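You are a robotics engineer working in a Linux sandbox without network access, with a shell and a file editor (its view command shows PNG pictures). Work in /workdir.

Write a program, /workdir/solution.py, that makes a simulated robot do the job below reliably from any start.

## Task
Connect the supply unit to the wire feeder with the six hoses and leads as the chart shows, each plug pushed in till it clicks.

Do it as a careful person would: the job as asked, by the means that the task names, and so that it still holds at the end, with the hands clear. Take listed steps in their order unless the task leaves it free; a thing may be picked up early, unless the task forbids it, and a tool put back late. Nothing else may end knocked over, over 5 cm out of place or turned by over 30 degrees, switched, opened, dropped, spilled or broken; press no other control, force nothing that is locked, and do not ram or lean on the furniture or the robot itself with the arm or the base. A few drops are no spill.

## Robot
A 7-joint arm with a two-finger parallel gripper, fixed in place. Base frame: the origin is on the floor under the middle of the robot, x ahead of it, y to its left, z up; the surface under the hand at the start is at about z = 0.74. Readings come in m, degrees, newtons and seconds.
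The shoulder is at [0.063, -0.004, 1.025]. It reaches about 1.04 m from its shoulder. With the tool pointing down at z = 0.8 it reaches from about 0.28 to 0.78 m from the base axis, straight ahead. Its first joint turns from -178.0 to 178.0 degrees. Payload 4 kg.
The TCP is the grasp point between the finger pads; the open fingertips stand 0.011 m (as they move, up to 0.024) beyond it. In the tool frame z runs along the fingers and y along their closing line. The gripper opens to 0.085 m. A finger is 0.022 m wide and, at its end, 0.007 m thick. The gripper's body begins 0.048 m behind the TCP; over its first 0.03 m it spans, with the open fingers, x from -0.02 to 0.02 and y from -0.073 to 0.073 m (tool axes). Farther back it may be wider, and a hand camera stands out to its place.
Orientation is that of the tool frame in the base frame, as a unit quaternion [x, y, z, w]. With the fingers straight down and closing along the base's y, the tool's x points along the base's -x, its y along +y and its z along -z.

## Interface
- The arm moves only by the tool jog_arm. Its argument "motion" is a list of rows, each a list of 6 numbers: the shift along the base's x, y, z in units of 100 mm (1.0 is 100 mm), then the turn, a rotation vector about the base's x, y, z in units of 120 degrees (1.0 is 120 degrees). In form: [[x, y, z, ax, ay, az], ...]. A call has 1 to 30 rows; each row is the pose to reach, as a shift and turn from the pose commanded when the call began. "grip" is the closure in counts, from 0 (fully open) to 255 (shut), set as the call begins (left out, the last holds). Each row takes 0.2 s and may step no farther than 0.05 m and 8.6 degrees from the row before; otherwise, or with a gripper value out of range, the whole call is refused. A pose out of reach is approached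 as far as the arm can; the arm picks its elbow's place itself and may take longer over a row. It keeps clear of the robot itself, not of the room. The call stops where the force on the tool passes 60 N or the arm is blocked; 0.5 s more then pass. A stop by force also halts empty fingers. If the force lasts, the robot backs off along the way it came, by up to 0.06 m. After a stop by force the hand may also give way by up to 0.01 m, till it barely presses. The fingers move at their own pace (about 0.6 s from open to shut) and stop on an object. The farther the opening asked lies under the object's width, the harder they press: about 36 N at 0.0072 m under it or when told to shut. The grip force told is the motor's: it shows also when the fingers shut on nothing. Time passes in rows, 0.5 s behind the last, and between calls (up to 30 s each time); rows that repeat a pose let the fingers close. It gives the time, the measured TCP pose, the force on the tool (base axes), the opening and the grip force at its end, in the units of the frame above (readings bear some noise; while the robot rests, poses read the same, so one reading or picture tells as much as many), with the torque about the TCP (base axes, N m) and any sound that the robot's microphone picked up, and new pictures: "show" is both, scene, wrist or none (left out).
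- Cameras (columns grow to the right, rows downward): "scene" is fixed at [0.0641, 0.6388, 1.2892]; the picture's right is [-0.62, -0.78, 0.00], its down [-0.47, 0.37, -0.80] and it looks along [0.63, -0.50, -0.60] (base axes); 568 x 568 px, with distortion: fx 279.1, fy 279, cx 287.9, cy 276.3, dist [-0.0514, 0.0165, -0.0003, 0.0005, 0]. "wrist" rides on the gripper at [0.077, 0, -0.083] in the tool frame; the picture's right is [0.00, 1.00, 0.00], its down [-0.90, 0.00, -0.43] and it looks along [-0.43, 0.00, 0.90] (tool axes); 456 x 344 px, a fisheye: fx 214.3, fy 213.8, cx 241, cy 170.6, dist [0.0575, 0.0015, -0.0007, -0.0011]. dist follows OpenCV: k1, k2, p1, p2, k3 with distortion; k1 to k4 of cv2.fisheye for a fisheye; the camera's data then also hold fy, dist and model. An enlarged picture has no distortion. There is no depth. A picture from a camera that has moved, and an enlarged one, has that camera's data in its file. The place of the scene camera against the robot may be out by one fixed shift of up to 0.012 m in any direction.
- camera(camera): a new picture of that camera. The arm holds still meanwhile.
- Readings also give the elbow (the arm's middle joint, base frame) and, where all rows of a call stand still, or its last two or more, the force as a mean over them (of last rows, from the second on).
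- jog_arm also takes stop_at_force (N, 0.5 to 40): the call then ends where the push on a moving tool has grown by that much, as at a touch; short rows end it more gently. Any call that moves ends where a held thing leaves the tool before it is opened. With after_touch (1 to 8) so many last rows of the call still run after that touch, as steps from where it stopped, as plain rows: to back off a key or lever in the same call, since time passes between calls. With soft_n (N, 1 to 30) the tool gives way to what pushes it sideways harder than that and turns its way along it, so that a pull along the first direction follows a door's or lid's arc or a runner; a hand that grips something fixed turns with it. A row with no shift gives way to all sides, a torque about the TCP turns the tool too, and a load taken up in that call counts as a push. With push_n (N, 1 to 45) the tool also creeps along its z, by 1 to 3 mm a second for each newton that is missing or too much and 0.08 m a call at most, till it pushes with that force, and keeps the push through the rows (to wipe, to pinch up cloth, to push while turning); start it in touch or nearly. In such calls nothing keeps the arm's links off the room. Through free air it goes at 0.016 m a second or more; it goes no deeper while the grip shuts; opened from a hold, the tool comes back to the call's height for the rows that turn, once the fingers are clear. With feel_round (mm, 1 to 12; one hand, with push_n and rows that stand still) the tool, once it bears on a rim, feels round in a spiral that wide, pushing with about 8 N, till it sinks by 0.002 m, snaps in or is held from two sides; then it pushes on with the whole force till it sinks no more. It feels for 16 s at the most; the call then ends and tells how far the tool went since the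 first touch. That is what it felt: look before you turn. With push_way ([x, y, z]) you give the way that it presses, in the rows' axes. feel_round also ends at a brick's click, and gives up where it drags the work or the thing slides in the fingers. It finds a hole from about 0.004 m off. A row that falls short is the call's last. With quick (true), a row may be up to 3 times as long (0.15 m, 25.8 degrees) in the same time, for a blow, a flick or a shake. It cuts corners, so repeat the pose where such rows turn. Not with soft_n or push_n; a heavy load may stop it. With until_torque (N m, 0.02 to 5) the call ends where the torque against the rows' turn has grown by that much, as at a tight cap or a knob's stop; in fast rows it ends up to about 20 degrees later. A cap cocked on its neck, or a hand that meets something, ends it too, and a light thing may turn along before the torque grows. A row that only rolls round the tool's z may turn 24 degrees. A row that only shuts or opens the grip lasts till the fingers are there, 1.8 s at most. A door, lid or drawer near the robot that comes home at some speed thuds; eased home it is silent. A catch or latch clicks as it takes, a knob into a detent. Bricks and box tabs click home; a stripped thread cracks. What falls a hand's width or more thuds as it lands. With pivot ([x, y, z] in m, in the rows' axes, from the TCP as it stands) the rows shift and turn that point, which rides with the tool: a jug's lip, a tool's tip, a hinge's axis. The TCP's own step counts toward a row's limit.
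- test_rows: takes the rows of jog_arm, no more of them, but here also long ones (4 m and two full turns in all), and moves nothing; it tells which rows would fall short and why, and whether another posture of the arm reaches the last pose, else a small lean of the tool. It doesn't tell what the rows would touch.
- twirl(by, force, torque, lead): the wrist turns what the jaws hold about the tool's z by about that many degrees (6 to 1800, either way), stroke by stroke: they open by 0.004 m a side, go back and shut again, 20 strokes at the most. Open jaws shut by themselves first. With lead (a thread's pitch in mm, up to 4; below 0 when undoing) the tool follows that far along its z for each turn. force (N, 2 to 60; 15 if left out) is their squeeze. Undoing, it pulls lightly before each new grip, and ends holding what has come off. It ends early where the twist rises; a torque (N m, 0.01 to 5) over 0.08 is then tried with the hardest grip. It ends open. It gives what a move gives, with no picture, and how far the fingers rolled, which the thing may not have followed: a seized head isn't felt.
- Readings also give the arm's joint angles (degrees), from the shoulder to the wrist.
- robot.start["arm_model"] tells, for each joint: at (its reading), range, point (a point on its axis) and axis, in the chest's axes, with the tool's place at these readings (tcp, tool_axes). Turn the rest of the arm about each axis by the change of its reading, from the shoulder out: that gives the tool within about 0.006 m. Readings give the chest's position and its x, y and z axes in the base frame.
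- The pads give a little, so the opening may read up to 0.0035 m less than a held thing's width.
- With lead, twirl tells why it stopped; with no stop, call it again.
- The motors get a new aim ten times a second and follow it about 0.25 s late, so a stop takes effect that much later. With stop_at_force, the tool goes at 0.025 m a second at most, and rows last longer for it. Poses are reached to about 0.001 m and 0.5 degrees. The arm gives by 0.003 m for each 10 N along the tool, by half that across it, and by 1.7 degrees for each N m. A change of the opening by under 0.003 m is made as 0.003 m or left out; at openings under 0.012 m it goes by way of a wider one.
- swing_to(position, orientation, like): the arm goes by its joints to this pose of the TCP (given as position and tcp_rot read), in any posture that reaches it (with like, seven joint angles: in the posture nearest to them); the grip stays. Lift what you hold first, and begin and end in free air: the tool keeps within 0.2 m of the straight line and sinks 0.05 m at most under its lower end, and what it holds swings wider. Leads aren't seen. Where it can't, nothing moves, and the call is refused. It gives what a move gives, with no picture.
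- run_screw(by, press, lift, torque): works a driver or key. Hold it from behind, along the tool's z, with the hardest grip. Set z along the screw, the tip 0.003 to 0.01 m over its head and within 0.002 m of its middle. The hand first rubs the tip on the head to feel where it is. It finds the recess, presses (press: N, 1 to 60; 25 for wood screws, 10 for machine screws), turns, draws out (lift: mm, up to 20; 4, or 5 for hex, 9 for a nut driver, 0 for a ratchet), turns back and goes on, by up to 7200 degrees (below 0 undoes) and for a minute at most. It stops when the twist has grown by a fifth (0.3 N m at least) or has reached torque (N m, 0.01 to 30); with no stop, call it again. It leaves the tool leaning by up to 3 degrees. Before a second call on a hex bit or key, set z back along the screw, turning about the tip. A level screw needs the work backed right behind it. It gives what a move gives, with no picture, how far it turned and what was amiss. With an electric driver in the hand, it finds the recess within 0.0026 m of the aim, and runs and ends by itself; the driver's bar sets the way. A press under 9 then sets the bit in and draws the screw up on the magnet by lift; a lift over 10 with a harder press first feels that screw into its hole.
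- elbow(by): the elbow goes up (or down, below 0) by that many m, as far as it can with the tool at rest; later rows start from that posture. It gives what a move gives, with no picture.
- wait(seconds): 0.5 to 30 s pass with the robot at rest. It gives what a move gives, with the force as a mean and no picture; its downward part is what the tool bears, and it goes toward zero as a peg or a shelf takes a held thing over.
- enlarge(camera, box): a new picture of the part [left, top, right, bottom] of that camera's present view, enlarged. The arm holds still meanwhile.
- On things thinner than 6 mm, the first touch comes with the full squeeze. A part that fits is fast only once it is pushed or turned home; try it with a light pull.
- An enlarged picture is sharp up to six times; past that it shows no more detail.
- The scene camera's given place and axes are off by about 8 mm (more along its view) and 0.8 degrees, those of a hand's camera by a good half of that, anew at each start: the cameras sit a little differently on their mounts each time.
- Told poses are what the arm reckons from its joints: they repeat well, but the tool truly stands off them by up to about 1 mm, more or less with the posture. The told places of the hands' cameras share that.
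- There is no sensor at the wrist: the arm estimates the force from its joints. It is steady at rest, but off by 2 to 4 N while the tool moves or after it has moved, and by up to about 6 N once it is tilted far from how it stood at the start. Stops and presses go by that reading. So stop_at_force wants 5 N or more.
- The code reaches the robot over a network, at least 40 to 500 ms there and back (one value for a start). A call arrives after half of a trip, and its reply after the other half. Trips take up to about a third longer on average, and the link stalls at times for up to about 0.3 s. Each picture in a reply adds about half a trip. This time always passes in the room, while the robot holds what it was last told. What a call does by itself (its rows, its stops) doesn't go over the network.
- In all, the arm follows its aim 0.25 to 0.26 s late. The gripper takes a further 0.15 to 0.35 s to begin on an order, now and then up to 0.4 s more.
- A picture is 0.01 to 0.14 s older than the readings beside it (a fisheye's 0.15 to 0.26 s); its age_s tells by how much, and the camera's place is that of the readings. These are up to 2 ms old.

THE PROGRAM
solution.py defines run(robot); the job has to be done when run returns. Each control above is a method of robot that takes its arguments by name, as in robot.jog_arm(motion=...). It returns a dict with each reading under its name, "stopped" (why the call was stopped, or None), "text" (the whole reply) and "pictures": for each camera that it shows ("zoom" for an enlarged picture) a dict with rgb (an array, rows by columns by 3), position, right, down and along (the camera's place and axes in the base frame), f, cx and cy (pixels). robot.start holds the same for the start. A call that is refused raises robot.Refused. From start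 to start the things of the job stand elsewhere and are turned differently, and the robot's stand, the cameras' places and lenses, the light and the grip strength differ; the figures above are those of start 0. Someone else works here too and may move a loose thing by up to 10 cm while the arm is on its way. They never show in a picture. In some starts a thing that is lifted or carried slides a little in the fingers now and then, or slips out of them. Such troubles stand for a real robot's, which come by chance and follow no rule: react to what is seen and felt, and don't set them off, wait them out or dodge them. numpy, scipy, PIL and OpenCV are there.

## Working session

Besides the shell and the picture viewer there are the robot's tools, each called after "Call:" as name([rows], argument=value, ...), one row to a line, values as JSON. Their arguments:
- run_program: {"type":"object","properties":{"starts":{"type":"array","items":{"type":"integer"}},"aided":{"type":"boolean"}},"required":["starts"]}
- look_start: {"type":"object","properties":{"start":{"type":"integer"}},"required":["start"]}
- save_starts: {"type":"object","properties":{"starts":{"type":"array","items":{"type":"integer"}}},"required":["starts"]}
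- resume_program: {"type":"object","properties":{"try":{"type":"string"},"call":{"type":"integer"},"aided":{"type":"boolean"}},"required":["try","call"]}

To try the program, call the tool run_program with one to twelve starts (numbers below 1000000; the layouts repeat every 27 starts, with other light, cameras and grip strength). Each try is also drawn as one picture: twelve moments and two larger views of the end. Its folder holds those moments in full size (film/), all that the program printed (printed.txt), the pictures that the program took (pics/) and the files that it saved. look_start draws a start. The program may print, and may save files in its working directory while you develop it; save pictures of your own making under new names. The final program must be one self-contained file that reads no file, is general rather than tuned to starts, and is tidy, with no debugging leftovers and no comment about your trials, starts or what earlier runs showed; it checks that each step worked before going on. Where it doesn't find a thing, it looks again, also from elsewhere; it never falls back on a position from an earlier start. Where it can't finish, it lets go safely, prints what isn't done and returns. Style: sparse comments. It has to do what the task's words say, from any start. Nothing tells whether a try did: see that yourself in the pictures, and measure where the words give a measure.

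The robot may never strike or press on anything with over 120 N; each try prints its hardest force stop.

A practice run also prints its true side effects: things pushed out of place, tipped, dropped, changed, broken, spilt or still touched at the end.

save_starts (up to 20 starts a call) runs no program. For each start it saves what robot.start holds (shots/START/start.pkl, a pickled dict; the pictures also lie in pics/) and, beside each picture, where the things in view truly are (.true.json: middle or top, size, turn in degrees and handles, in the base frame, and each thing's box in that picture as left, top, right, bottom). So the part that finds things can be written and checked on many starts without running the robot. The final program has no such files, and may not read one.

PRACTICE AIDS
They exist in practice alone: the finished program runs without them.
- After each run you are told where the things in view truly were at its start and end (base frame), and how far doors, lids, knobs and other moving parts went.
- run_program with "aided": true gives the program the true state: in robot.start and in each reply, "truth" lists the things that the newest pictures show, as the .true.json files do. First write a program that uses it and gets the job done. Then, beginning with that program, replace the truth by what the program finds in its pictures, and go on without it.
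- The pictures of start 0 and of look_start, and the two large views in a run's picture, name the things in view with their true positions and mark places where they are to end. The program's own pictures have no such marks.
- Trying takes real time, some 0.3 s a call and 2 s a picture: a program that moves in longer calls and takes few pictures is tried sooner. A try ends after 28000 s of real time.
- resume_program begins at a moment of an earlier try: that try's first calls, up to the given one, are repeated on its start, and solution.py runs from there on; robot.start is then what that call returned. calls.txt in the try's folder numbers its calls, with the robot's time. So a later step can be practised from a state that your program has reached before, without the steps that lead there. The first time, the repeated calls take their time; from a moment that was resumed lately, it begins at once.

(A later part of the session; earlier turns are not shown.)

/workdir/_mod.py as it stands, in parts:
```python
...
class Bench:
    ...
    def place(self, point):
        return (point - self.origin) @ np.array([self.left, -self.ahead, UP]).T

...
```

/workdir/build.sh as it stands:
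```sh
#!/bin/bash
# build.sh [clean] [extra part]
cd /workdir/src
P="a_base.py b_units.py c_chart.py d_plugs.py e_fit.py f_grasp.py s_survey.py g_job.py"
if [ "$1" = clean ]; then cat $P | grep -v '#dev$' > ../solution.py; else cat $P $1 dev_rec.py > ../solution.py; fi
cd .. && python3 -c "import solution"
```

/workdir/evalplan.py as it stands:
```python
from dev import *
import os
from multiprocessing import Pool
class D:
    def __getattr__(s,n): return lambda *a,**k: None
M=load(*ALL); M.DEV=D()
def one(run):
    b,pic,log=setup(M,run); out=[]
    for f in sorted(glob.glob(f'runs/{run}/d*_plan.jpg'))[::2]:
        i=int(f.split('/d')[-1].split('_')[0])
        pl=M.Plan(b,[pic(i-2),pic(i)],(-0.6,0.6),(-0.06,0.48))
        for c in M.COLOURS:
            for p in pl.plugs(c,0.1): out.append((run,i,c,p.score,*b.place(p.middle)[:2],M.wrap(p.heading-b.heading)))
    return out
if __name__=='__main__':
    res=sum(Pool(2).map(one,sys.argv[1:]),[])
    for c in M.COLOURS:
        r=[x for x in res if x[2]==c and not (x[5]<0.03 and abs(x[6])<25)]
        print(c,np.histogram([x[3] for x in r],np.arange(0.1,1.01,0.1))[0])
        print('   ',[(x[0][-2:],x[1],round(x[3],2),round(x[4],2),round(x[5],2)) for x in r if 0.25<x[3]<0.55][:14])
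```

View /workdir/v/a.png

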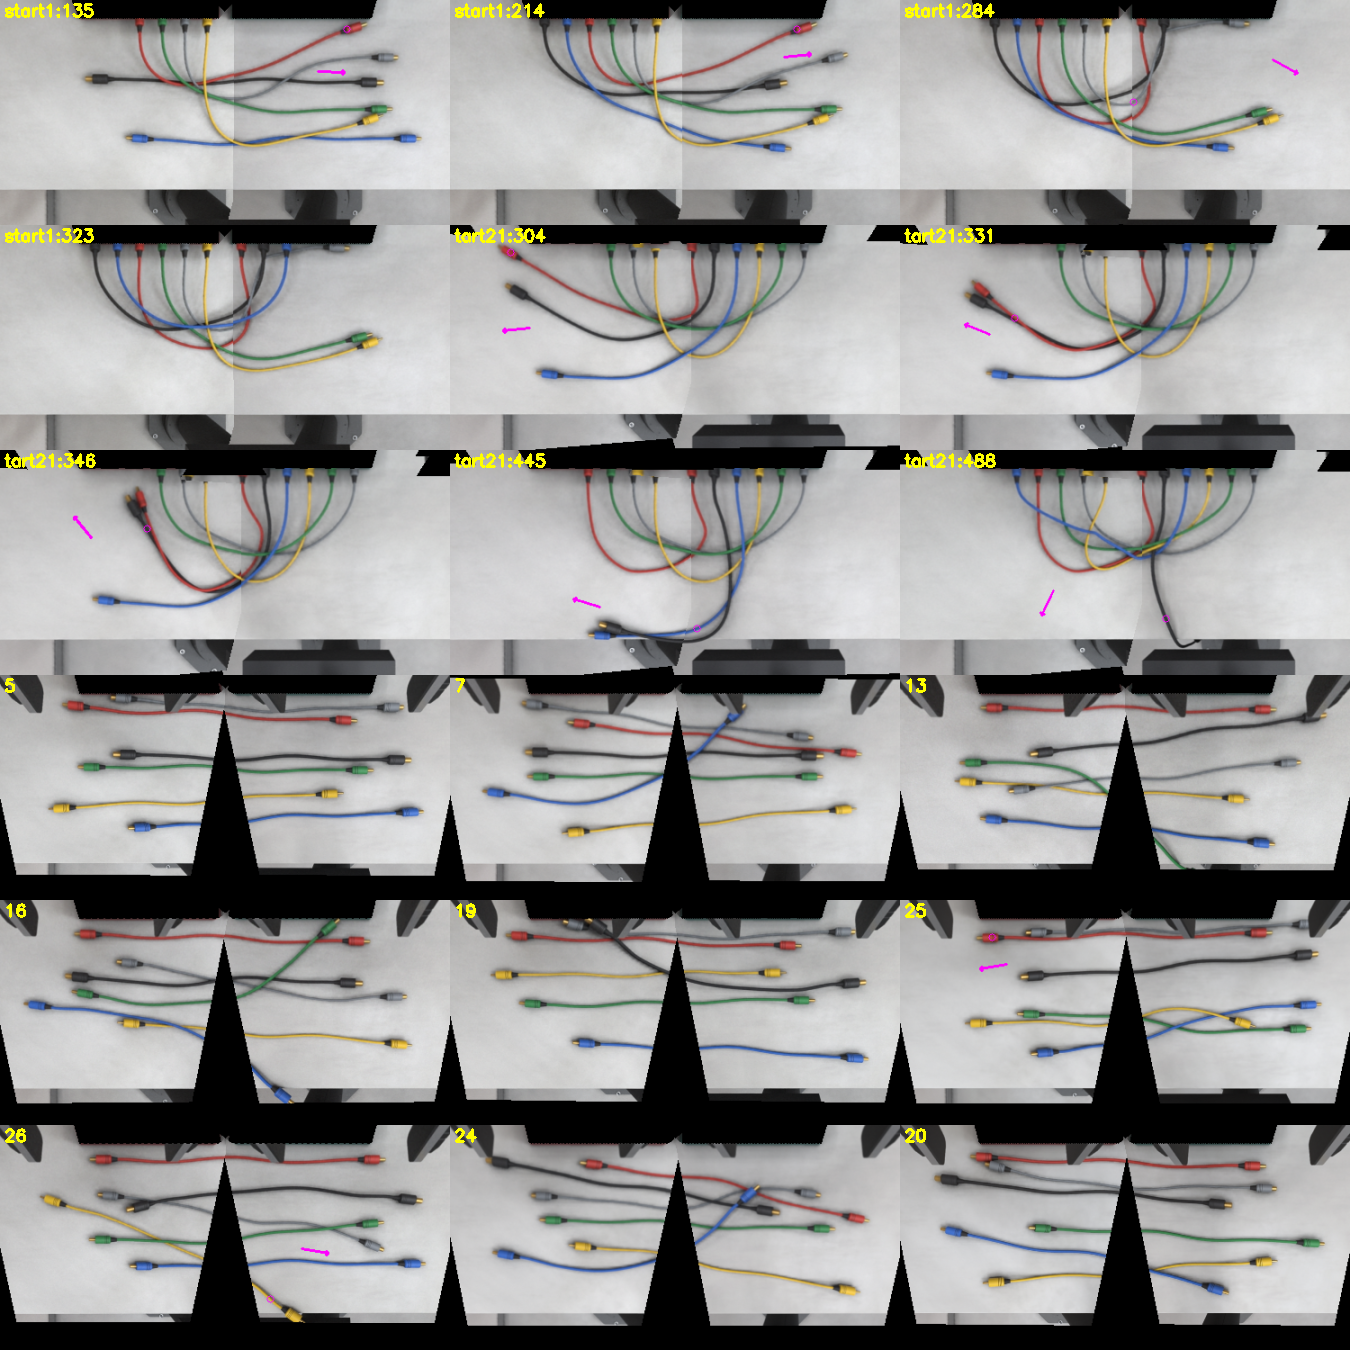

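```bash
cd /workdir
./build.sh
```

```text
(no output)
```

Call:
run_program(starts=[5,7,13,16,19,24,25,26,2,15])

```text
start 5: the program ran to its end; ended at 754 s after 447 calls; force stops 0; side effects: none; picture: runs/014_start5/film.png
truly, at the start (base frame, m): black current lead middle [0.453, 0.12, 0.745]; black plug middle [0.458, 0.418, 0.751], turned 2.0 degrees; black plug middle [0.447, -0.179, 0.751], turned 2.0 degrees; blue coolant hose middle [0.314, 0.088, 0.744]; blue plug middle [0.296, 0.385, 0.749], turned 6.0 degrees; blue plug middle [0.331, -0.21, 0.749], turned 6.0 degrees; red coolant hose middle [0.551, 0.235, 0.744]; red plug middle [0.567, 0.532, 0.749], turned -3.0 degrees; red plug middle [0.536, -0.063, 0.749], turned 0.0 degrees; green gas hose middle [0.428, 0.199, 0.744]; green plug middle [0.43, 0.497, 0.749], turned 2.0 degrees; green plug middle [0.425, -0.099, 0.749], turned 2.0 degrees; grey control lead middle [0.568, 0.13, 0.744]; grey plug middle [0.584, 0.426, 0.749], turned -3.0 degrees; grey plug middle [0.565, -0.167, 0.749], turned 2.0 degrees; yellow sensing lead middle [0.355, 0.265, 0.744]
truly, at the end (base frame, m): black current lead middle [0.456, 0.29, 0.762]; black plug middle [0.579, 0.485, 0.785], turned -88.0 degrees; black plug middle [0.579, 0.099, 0.785], turned -123.0 degrees; blue coolant hose middle [0.454, 0.247, 0.772]; blue plug middle [0.578, 0.439, 0.785], turned -91.0 degrees; blue plug middle [0.578, 0.053, 0.785], turned -108.0 degrees; red coolant hose middle [0.431, 0.282, 0.76]; red plug middle [0.578, 0.393, 0.785], turned -88.0 degrees; red plug middle [0.577, 0.145, 0.785], turned 94.0 degrees; green gas hose middle [0.455, 0.155, 0.766]; green plug middle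 [0.578, 0.347, 0.785], turned 53.0 degrees; green plug middle [0.578, -0.038, 0.785], turned -93.0 degrees; grey control lead middle [0.459, 0.121, 0.764]; grey plug middle [0.576, 0.301, 0.785], turned 89.0 degrees; grey plug middle [0.576, -0.085, 0.786], turned -101.0 degrees; yellow sensing lead middle [0.431, 0.146, 0.763]
All twelve plugs are home.

start 7: the program ran to its end; ended at 786 s after 426 calls; force stops 0; side effects: none; picture: runs/014_start7/film.png
truly, at the start (base frame, m): black current lead middle [0.51, 0.202, 0.745]; black plug middle [0.513, 0.5, 0.751], turned 4.0 degrees; black plug middle [0.506, -0.097, 0.751], turned 3.0 degrees; blue coolant hose middle [0.451, 0.313, 0.746]; blue plug middle [0.424, 0.597, 0.749], turned 172.0 degrees; blue plug middle [0.599, 0.067, 0.749], turned 43.0 degrees; red coolant hose middle [0.546, 0.112, 0.744]; red plug middle [0.578, 0.408, 0.749], turned -4.0 degrees; red plug middle [0.513, -0.184, 0.749], turned -4.0 degrees; green gas hose middle [0.461, 0.2, 0.744]; green plug middle [0.46, 0.498, 0.749], turned 4.0 degrees; green plug middle [0.46, -0.098, 0.749], turned 4.0 degrees; grey control lead middle [0.585, 0.217, 0.744]; grey plug middle [0.621, 0.511, 0.749], turned -5.0 degrees; grey plug middle [0.55, -0.078, 0.749], turned -5.0 degrees; yellow sensing lead middle [0.36, 0.124, 0.744]
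truly, at the end (base frame, m): black current lead middle [0.507, 0.291, 0.761]; black plug middle [0.629, 0.485, 0.785], turned -86.0 degrees; black plug middle [0.628, 0.099, 0.785], turned -161.0 degrees; blue coolant hose middle [0.506, 0.25, 0.766]; blue plug middle [0.628, 0.439, 0.785], turned -90.0 degrees; blue plug middle [0.628, 0.053, 0.785], turned -91.0 degrees; red coolant hose middle [0.487, 0.272, 0.76]; red plug middle [0.628, 0.393, 0.784], turned -86.0 degrees; red plug middle [0.628, 0.145, 0.785], turned -121.0 degrees; green gas hose middle [0.503, 0.155, 0.764]; green plug middle [0.628, 0.347, 0.785], turned -39.0 degrees; green plug middle [0.628, -0.038, 0.785], turned -94.0 degrees; grey control lead middle [0.509, 0.112, 0.761]; grey plug middle [0.626, 0.301, 0.786], turned -93.0 degrees; grey plug middle [0.626, -0.085, 0.785], turned -88.0 degrees; yellow sensing lead middle [0.478, 0.131, 0.763]
All twelve plugs are home.

start 13: the program ran to its end; ended at 2036 s after 1340 calls; force stops 0; side effects: hp plug green a on the floor; hp plug green b on the floor; picture: runs/014_start13/film.png
truly, at the start (base frame, m): black current lead middle [0.603, 0.034, 0.745]; black plug middle [0.564, 0.331, 0.751], turned 11.0 degrees; black plug middle [0.642, -0.262, 0.751], turned 11.0 degrees; blue coolant hose middle [0.389, 0.146, 0.744]; blue plug middle [0.414, 0.442, 0.749], turned -3.0 degrees; blue plug middle [0.362, -0.151, 0.749], turned -3.0 degrees; red coolant hose middle [0.662, 0.143, 0.744]; red plug middle [0.664, 0.441, 0.749], turned 2.0 degrees; red plug middle [0.66, -0.155, 0.749], turned 2.0 degrees; green gas hose middle [0.46, 0.217, 0.748]; green plug middle [0.541, 0.488, 0.749],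 turned 1.0 degrees; green plug middle [0.272, 0.007, 0.716], turned 175.0 degrees; grey control lead middle [0.511, 0.085, 0.744]; grey plug middle [0.481, 0.38, 0.749], turned 7.0 degrees; grey plug middle [0.541, -0.21, 0.749], turned 5.0 degrees; yellow sensing lead middle [0.479, 0.202, 0.744]
truly, at the end (base frame, m): black current lead middle [0.553, 0.24, 0.764]; black plug middle [0.679, 0.435, 0.785], turned 89.0 degrees; black plug middle [0.679, 0.05, 0.785], turned 156.0 degrees; blue coolant hose middle [0.554, 0.196, 0.769]; blue plug middle [0.678, 0.389, 0.785], turned -92.0 degrees; blue plug middle [0.678, 0.004, 0.785], turned 99.0 degrees; red coolant hose middle [0.543, 0.244, 0.76]; red plug middle [0.677, 0.344, 0.785], turned 88.0 degrees; red plug middle [0.677, 0.095, 0.785], turned 91.0 degrees; green gas hose middle [0.327, 0.165, 0.004]; green plug middle [0.141, 0.237, 0.009], turned -134.0 degrees; green plug middle [0.254, 0.236, 0.009], turned -92.0 degrees; grey control lead middle [0.556, 0.062, 0.766]; grey plug middle [0.676, 0.251, 0.785], turned -66.0 degrees; grey plug middle [0.676, -0.135, 0.786], turned 94.0 degrees; yellow sensing lead middle [0.529, 0.082, 0.76]
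Trying again: the green lead can't be reached.
Trying again: the green lead can't be reached.
Trying again: the green lead can't be reached.
Trying again: the green lead can't be reached.
Trying again: the green lead can't be reached.
Trying again: the green lead can't be reached.
Trying again: the green lead can't be reached.
Trying again: the green lead can't be reached.
Trying again: the green lead can't be reached.
Trying again: the green lead can't be reached.
Trying again: the green lead can't be reached.
Trying again: the green lead can't be reached.
Trying again: the green lead can't be reached.
Trying again: the green lead can't be reached.
Trying again: the green lead can't be reached.
Trying again: the green lead can't be reached.
Trying again: the green lead can't be reached.
Trying again: the green lead can't be reached.
Trying again: the green lead can't be reached.
Trying again: the green lead can't be reached.
Trying again: the green lead can't be reached.
Trying again: the green lead can't be reached.
Trying again: the green lead can't be reached.
Trying again: the green lead can't be reached.
Trying again: the green lead can't be reached.
Trying again: the green lead can't be reached.
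Trying again: the green lead can't be reached.
Trying again: the green lead can't be reached.
Trying again: the green lead can't be reached.
Trying again: the green lead can't be reached.
Trying again: the green lead can't be reached.
Trying again: the green lead can't be reached.
Trying again: the green lead can't be reached.
Trying again: the green lead can't be reached.
Trying again: the green lead can't be reached.
Trying again: the green lead can't be reached.
Trying again: the green lead can't be reached.
Trying again: the green lead can't be reached.
Trying again: the green lead can't be reached.
Trying again: the green lead can't be reached.
Trying again: the green lead can't be reached.
Trying again: the green lead can't be reached.
Trying again: the green lead can't be reached.
Trying again: the green lead can't be reached.
Trying again: the green lead can't be reached.
Trying again: the green lead can't be reached.
Trying again: the green lead can't be reached.
Trying again: the green lead can't be reached.
Not done: the green plug in socket 4 of the supply unit.
Not done: the green plug in socket 5 of the wire feeder.

start 16: the program ran to its end; ended at 6837 s after 4566 calls; force stops 0; side effects: none; picture: runs/014_start16/film.png
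truly, at the start (base frame, m): black current lead middle [0.505, 0.175, 0.746]; black plug middle [0.514, 0.473, 0.751], turned -6.0 degrees; black plug middle [0.501, -0.123, 0.751], turned -2.0 degrees; blue coolant hose middle [0.389, 0.279, 0.746]; blue plug middle [0.451, 0.567, 0.749], turned -8.0 degrees; blue plug middle [0.25, 0.023, 0.749], turned 142.0 degrees; red coolant hose middle [0.603, 0.157, 0.744]; red plug middle [0.61, 0.455, 0.749], turned 2.0 degrees; red plug middle [0.594, -0.141, 0.749], turned 4.0 degrees; green gas hose middle [0.49, 0.174, 0.747]; green plug middle [0.477, 0.461, 0.749], turned 170.0 degrees; green plug middle [0.623, -0.079, 0.749], turned 38.0 degrees; grey control lead middle [0.494, 0.071, 0.745]; grey plug middle [0.546, 0.363, 0.749], turned 174.0 degrees; grey plug middle [0.47, -0.223, 0.749], turned 1.0 degrees; yellow sensing lead middle [0.387, 0.062, 0.744]
truly, at the end (base frame, m): black current lead middle [0.469, 0.219, 0.757]; black plug middle [0.536, 0.472, 0.751], turned -39.0 degrees; black plug middle [0.629, 0.05, 0.785], turned -170.0 degrees; blue coolant hose middle [0.444, 0.196, 0.757]; blue plug middle [0.355, 0.474, 0.749], turned 2.0 degrees; blue plug middle [0.628, 0.004, 0.785], turned 103.0 degrees; red coolant hose middle [0.485, 0.221, 0.759]; red plug middle [0.628, 0.344, 0.784], turned -88.0 degrees; red plug middle [0.628, 0.095, 0.785], turned 93.0 degrees; green gas hose middle [0.512, 0.1, 0.764]; green plug middle [0.628, 0.297, 0.785], turned 92.0 degrees; green plug middle [0.627, -0.089, 0.784], turned 87.0 degrees; grey control lead middle [0.506, 0.064, 0.761]; grey plug middle [0.626, 0.251, 0.784], turned -57.0 degrees; grey plug middle [0.626, -0.134, 0.785],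 turned -93.0 degrees; yellow sensing lead middle [0.478, 0.083, 0.762]
g.
Trying again: the blue plug in socket 2 of the supply unit did not click.
Trying again: the fingers met something beside the blue plug.
Trying again: the blue plug in socket 2 of the supply unit did not click.
Trying again: the blue lead slipped out of the fingers.
Trying again: the blue plug in socket 2 of the supply unit did not click.
Trying again: the black plug in socket 1 of the supply unit did not click.
Trying again: the black plug in socket 1 of the supply unit did not click.
Trying again: the black plug in socket 1 of the supply unit did not click.
Trying again: the black plug in socket 1 of the supply unit did not click.
Trying again: the black plug in socket 1 of the supply unit did not click.
Trying again: the black plug in socket 1 of the supply unit did not click.
Trying again: the fingers met something beside the black plug.
Trying again: the black plug in socket 1 of the supply unit did not click.
Trying again: the black plug in socket 1 of the supply unit did not click.
Trying again: the blue plug in socket 2 of the supply unit did not click.
Trying again: the blue plug in socket 2 of the supply unit did not click.
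Trying again: the blue plug in socket 2 of the supply unit did not click.
Trying again: the blue plug in socket 2 of the supply unit did not click.
Trying again: the black plug in socket 1 of the supply unit did not click.
Trying again: the black plug in socket 1 of the supply unit did not click.
Trying again: the fingers met something beside the black plug.
Trying again: the black plug in socket 1 of the supply unit did not click.
Trying again: the black plug in socket 1 of the supply unit did not click.
Trying again: the fingers met something beside the black plug.
Trying again: the blue plug in socket 2 of the supply unit did not click.
Trying again: the blue plug in socket 2 of the supply unit did not click.
Trying again: the blue plug in socket 2 of the supply unit did not click.
Trying again: the blue plug in socket 2 of the supply unit did not click.
Trying again: the black plug in socket 1 of the supply unit did not click.
Trying again: the black plug in socket 1 of the supply unit did not click.
Trying again: the black plug in socket 1 of the supply unit did not click.
Trying again: the black plug in socket 1 of the supply unit did not click.
Trying again: the fingers met something beside the black plug.
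Not done: the blue plug in socket 2 of the supply unit.
Not done: the black plug in socket 1 of the supply unit.

start 19: the program ran to its end; ended at 777 s after 432 calls; force stops 0; side effects: none; picture: runs/014_start19/film.png
truly, at the start (base frame, m): black current lead middle [0.466, 0.105, 0.748]; black plug middle [0.574, 0.375, 0.758], turned 145.0 degrees; black plug middle [0.45, -0.189, 0.751], turned 4.0 degrees; blue coolant hose middle [0.301, 0.101, 0.744]; blue plug middle [0.317, 0.398, 0.749], turned -1.0 degrees; blue plug middle [0.284, -0.197, 0.749], turned -1.0 degrees; red coolant hose middle [0.546, 0.249, 0.744]; red plug middle [0.557, 0.546, 0.749], turned 2.0 degrees; red plug middle [0.535, -0.049, 0.749], turned 2.0 degrees; green gas hose middle [0.408, 0.219, 0.744]; green plug middle [0.406, 0.517, 0.749], turned -1.0 degrees; green plug middle [0.413, -0.079, 0.749], turned 2.0 degrees; grey control lead middle [0.562, 0.127, 0.743]; grey plug middle [0.58, 0.422, 0.751], turned 149.0 degrees; grey plug middle [0.565, -0.17, 0.749], turned 0.0 degrees; yellow sensing lead middle [0.473, 0.283, 0.744]
truly, at the end (base frame, m): black current lead middle [0.457, 0.29, 0.76]; black plug middle [0.579, 0.485, 0.785], turned 90.0 degrees; black plug middle [0.579, 0.099, 0.785], turned 91.0 degrees; blue coolant hose middle [0.454, 0.246, 0.771]; blue plug middle [0.578, 0.439, 0.785], turned -93.0 degrees; blue plug middle [0.578, 0.053, 0.785], turned -150.0 degrees; red coolant hose middle [0.432, 0.276, 0.76]; red plug middle [0.578, 0.393, 0.785], turned -88.0 degrees; red plug middle [0.578, 0.145, 0.785], turned 93.0 degrees; green gas hose middle [0.454, 0.154, 0.766]; green plug middle [0.578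, 0.347, 0.785], turned -79.0 degrees; green plug middle [0.578, -0.039, 0.785], turned -90.0 degrees; grey control lead middle [0.459, 0.11, 0.76]; grey plug middle [0.576, 0.301, 0.786], turned 156.0 degrees; grey plug middle [0.576, -0.085, 0.786], turned 26.0 degrees; yellow sensing lead middle [0.461, 0.168, 0.766]
All twelve plugs are home.

start 24: the program ran to its end; ended at 758 s after 437 calls; force stops 0; side effects: none; picture: runs/014_start24/film.png
truly, at the start (base frame, m): black current lead middle [0.55, 0.293, 0.746]; black plug middle [0.602, 0.588, 0.751], turned 5.0 degrees; black plug middle [0.495, -0.001, 0.751], turned -83.0 degrees; blue coolant hose middle [0.399, 0.288, 0.748]; blue plug middle [0.397, 0.575, 0.749], turned 168.0 degrees; blue plug middle [0.528, 0.034, 0.758], turned 41.0 degrees; red coolant hose middle [0.548, 0.088, 0.745]; red plug middle [0.599, 0.381, 0.749], turned -6.0 degrees; red plug middle [0.479, -0.201, 0.749], turned -3.0 degrees; green gas hose middle [0.465, 0.173, 0.744]; green plug middle [0.474, 0.471, 0.749], turned 0.0 degrees; green plug middle [0.455, -0.125, 0.749], turned 0.0 degrees; grey control lead middle [0.523, 0.197, 0.744]; grey plug middle [0.528, 0.491, 0.749], turned -3.0 degrees; grey plug middle [0.534, -0.094, 0.749], turned -9.0 degrees; yellow sensing lead middle [0.371, 0.112, 0.744]
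truly, at the end (base frame, m): black current lead middle [0.506, 0.294, 0.764]; black plug middle [0.629, 0.485, 0.785], turned -94.0 degrees; black plug middle [0.628, 0.099, 0.785], turned -89.0 degrees; blue coolant hose middle [0.504, 0.246, 0.774]; blue plug middle [0.628, 0.439, 0.785], turned 90.0 degrees; blue plug middle [0.628, 0.053, 0.785], turned 89.0 degrees; red coolant hose middle [0.485, 0.24, 0.768]; red plug middle [0.628, 0.393, 0.785], turned -90.0 degrees; red plug middle [0.628, 0.145, 0.785], turned 42.0 degrees; green gas hose middle [0.505, 0.154, 0.762]; green plug middle [0.628, 0.347, 0.785], turned 74.0 degrees; green plug middle [0.627, -0.039, 0.785], turned -94.0 degrees; grey control lead middle [0.51, 0.12, 0.763]; grey plug middle [0.626, 0.301, 0.785], turned -108.0 degrees; grey plug middle [0.626, -0.085, 0.785], turned -89.0 degrees; yellow sensing lead middle [0.479, 0.13, 0.761]
Trying again: the fingers met something beside the black plug.
All twelve plugs are home.

start 25: the program ran to its end; ended at 1058 s after 547 calls; force stops 0; side effects: none; picture: runs/014_start25/film.png
truly, at the start (base frame, m): black current lead middle [0.49, 0.152, 0.745]; black plug middle [0.466, 0.451, 0.751], turned 8.0 degrees; black plug middle [0.513, -0.146, 0.751], turned 8.0 degrees; blue coolant hose middle [0.351, 0.136, 0.746]; blue plug middle [0.295, 0.428, 0.749], turned 5.0 degrees; blue plug middle [0.403, -0.156, 0.749], turned -177.0 degrees; red coolant hose middle [0.558, 0.251, 0.744]; red plug middle [0.552, 0.549, 0.749], turned 3.0 degrees; red plug middle [0.563, -0.047, 0.749], turned 3.0 degrees; green gas hose middle [0.36, 0.163, 0.745]; green plug middle [0.382, 0.459, 0.749],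 turned 0.0 degrees; green plug middle [0.349, -0.134, 0.749], turned 7.0 degrees; grey control lead middle [0.573, 0.145, 0.744]; grey plug middle [0.564, 0.441, 0.749], turned 5.0 degrees; grey plug middle [0.583, -0.151, 0.749], turned 4.0 degrees; yellow sensing lead middle [0.371, 0.28, 0.744]
truly, at the end (base frame, m): black current lead middle [0.455, 0.343, 0.765]; black plug middle [0.579, 0.535, 0.785], turned 88.0 degrees; black plug middle [0.579, 0.149, 0.785], turned -91.0 degrees; blue coolant hose middle [0.453, 0.295, 0.77]; blue plug middle [0.578, 0.488, 0.785], turned -88.0 degrees; blue plug middle [0.578, 0.103, 0.785], turned -90.0 degrees; red coolant hose middle [0.439, 0.309, 0.757]; red plug middle [0.578, 0.443, 0.785], turned -89.0 degrees; red plug middle [0.578, 0.195, 0.785], turned -90.0 degrees; green gas hose middle [0.454, 0.207, 0.767]; green plug middle [0.578, 0.397, 0.785], turned -73.0 degrees; green plug middle [0.578, 0.011, 0.785], turned -90.0 degrees; grey control lead middle [0.455, 0.162, 0.761]; grey plug middle [0.576, 0.351, 0.785], turned -86.0 degrees; grey plug middle [0.576, -0.035, 0.785], turned -85.0 degrees; yellow sensing lead middle [0.432, 0.198, 0.761]
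Trying again: there is no room for the fingers beside the red plug.
Trying again: there is no room for the fingers beside the red plug.
Trying again: there is no room for the fingers beside the red plug.
Trying again: there is no room for the fingers beside the red plug.
Trying again: there is no room for the fingers beside the red plug.
All twelve plugs are home.

start 26: the program ran to its end; ended at 1008 s after 518 calls; force stops 0; side effects: none; picture: runs/014_start26/film.png
truly, at the start (base frame, m): black current lead middle [0.484, 0.043, 0.746]; black plug middle [0.455, 0.339, 0.751], turned -165.0 degrees; black plug middle [0.47, -0.255, 0.751], turned -7.0 degrees; blue coolant hose middle [0.325, 0.033, 0.744]; blue plug middle [0.322, 0.331, 0.749], turned 2.0 degrees; blue plug middle [0.326, -0.265, 0.749], turned 3.0 degrees; red coolant hose middle [0.56, 0.122, 0.744]; red plug middle [0.56, 0.42, 0.749], turned 2.0 degrees; red plug middle [0.559, -0.176, 0.749], turned 2.0 degrees; green gas hose middle [0.388, 0.125, 0.746]; green plug middle [0.381, 0.422, 0.749], turned -177.0 degrees; green plug middle [0.416, -0.172, 0.749], turned 1.0 degrees; grey control lead middle [0.432, 0.112, 0.744]; grey plug middle [0.479, 0.404, 0.749], turned -2.0 degrees; grey plug middle [0.368, -0.175, 0.749], turned -20.0 degrees; yellow sensing lead middle [0.358, 0.256, 0.746]
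truly, at the end (base frame, m): black current lead middle [0.466, 0.227, 0.762]; black plug middle [0.579, 0.435, 0.785], turned -89.0 degrees; black plug middle [0.579, 0.049, 0.785], turned -90.0 degrees; blue coolant hose middle [0.454, 0.191, 0.771]; blue plug middle [0.578, 0.389, 0.785], turned -89.0 degrees; blue plug middle [0.578, 0.004, 0.785], turned 160.0 degrees; red coolant hose middle [0.448, 0.184, 0.761]; red plug middle [0.578, 0.344, 0.785], turned -91.0 degrees; red plug middle [0.578, 0.095, 0.785], turned 149.0 degrees; green gas hose middle [0.453, 0.105, 0.768]; green plug middle [0.578, 0.297, 0.785], turned -85.0 degrees; green plug middle [0.578, -0.088, 0.785], turned -90.0 degrees; grey control lead middle [0.478, 0.085, 0.758]; grey plug middle [0.576, 0.252, 0.785], turned 154.0 degrees; grey plug middle [0.576, -0.135, 0.785], turned -85.0 degrees; yellow sensing lead middle [0.447, 0.129, 0.768]
All twelve plugs are home.

start 2: the program ran to its end; ended at 719 s after 436 calls; force stops 0; side effects: none; picture: runs/014_start2/film.png
truly, at the start (base frame, m): black current lead middle [0.219, -0.4, 0.745]; black plug middle [0.518, -0.413, 0.751], turned -86.0 degrees; black plug middle [-0.079, -0.384, 0.751], turned -87.0 degrees; blue coolant hose middle [0.405, -0.292, 0.745]; blue plug middle [0.698, -0.343, 0.749], turned -98.0 degrees; blue plug middle [0.117, -0.219, 0.749], turned -107.0 degrees; red coolant hose middle [0.343, -0.504, 0.744]; red plug middle [0.641, -0.492, 0.749], turned -86.0 degrees; red plug middle [0.045, -0.515, 0.749], turned -86.0 degrees; green gas hose middle [0.31, -0.374, 0.744]; green plug middle [0.608, -0.373, 0.749], turned -86.0 degrees; green plug middle [0.012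, -0.367, 0.749], turned -91.0 degrees; grey control lead middle [0.333, -0.463, 0.744]; grey plug middle [0.629, -0.457, 0.749], turned -88.0 degrees; grey plug middle [0.036, -0.469, 0.749], turned -87.0 degrees; yellow sensing lead middle [0.197, -0.287, 0.744]
truly, at the end (base frame, m): black current lead middle [0.389, -0.406, 0.765]; black plug middle [0.585, -0.529, 0.785], turned 180.0 degrees; black plug middle [0.199, -0.529, 0.785], turned 79.0 degrees; blue coolant hose middle [0.344, -0.404, 0.768]; blue plug middle [0.539, -0.528, 0.785], turned -179.0 degrees; blue plug middle [0.153, -0.528, 0.785], turned 176.0 degrees; red coolant hose middle [0.35, -0.387, 0.758]; red plug middle [0.493, -0.528, 0.785], turned -179.0 degrees; red plug middle [0.245, -0.527, 0.785], turned 92.0 degrees; green gas hose middle [0.255, -0.405, 0.765]; green plug middle [0.447, -0.528, 0.785], turned -179.0 degrees; green plug middle [0.061, -0.528, 0.785], turned 109.0 degrees; grey control lead middle [0.212, -0.405, 0.762]; grey plug middle [0.401, -0.526, 0.785], turned -158.0 degrees; grey plug middle [0.015, -0.526, 0.785], turned 180.0 degrees; yellow sensing lead middle [0.233, -0.379, 0.763]
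All twelve plugs are home.

start 15: the program ran to its end; ended at 754 s after 437 calls; force stops 0; side effects: none; picture: runs/014_start15/film.png
truly, at the start (base frame, m): black current lead middle [0.452, -0.292, 0.745]; black plug middle [0.66, -0.078, 0.751], turned -41.0 degrees; black plug middle [0.243, -0.507, 0.751], turned -40.0 degrees; blue coolant hose middle [0.382, -0.096, 0.744]; blue plug middle [0.59, 0.118, 0.749], turned -42.0 degrees; blue plug middle [0.173, -0.308, 0.749], turned -42.0 degrees; red coolant hose middle [0.544, -0.313, 0.744]; red plug middle [0.752, -0.099, 0.749], turned -42.0 degrees; red plug middle [0.336, -0.526, 0.749], turned -42.0 degrees; green gas hose middle [0.517, -0.155, 0.745]; green plug middle [0.722, 0.062, 0.749], turned -46.0 degrees; green plug middle [0.309, -0.368, 0.749], turned -42.0 degrees; grey control lead middle [0.54, -0.24, 0.744]; grey plug middle [0.739, -0.021, 0.749], turned -41.0 degrees; grey plug middle [0.34, -0.46, 0.749], turned -41.0 degrees; yellow sensing lead middle [0.533, -0.11, 0.744]
truly, at the end (base frame, m): black current lead middle [0.56, -0.153, 0.762]; black plug middle [0.787, -0.102, 0.785], turned 41.0 degrees; black plug middle [0.515, -0.375, 0.785], turned 117.0 degrees; blue coolant hose middle [0.531, -0.181, 0.771]; blue plug middle [0.754, -0.134, 0.785], turned -135.0 degrees; blue plug middle [0.482, -0.406, 0.785], turned -136.0 degrees; red coolant hose middle [0.553, -0.139, 0.761]; red plug middle [0.722, -0.166, 0.785], turned -136.0 degrees; red plug middle [0.546, -0.342, 0.785], turned -135.0 degrees; green gas hose middle [0.466, -0.248, 0.765]; green plug middle [0.689, -0.199, 0.785], turned -133.0 degrees; green plug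 middle [0.416, -0.471, 0.785], turned -136.0 degrees; grey control lead middle [0.442, -0.278, 0.76]; grey plug middle [0.655, -0.23, 0.785], turned -170.0 degrees; grey plug middle [0.383, -0.503, 0.784], turned -144.0 degrees; yellow sensing lead middle [0.434, -0.243, 0.761]
All twelve plugs are home.
```

```bash
cd /workdir && ls && wc -l src/*.py
```

```text
_mod.py
ba0.py
build.sh
cam.py
dev.py
dry.py
evalplan.py
lib0.py
mont.py
pics
plans.py
runs
shots
solution.py
src
src_013
start0
v
x0.npy
  282 src/a_base.py
  170 src/b_units.py
   74 src/c_chart.py
  179 src/d_plugs.py
   64 src/dev_rec.py
   92 src/e_fit.py
  131 src/f_grasp.py
  519 src/g_job.py
   73 src/s_survey.py
   26 src/t_collect.py
 1610 total
```

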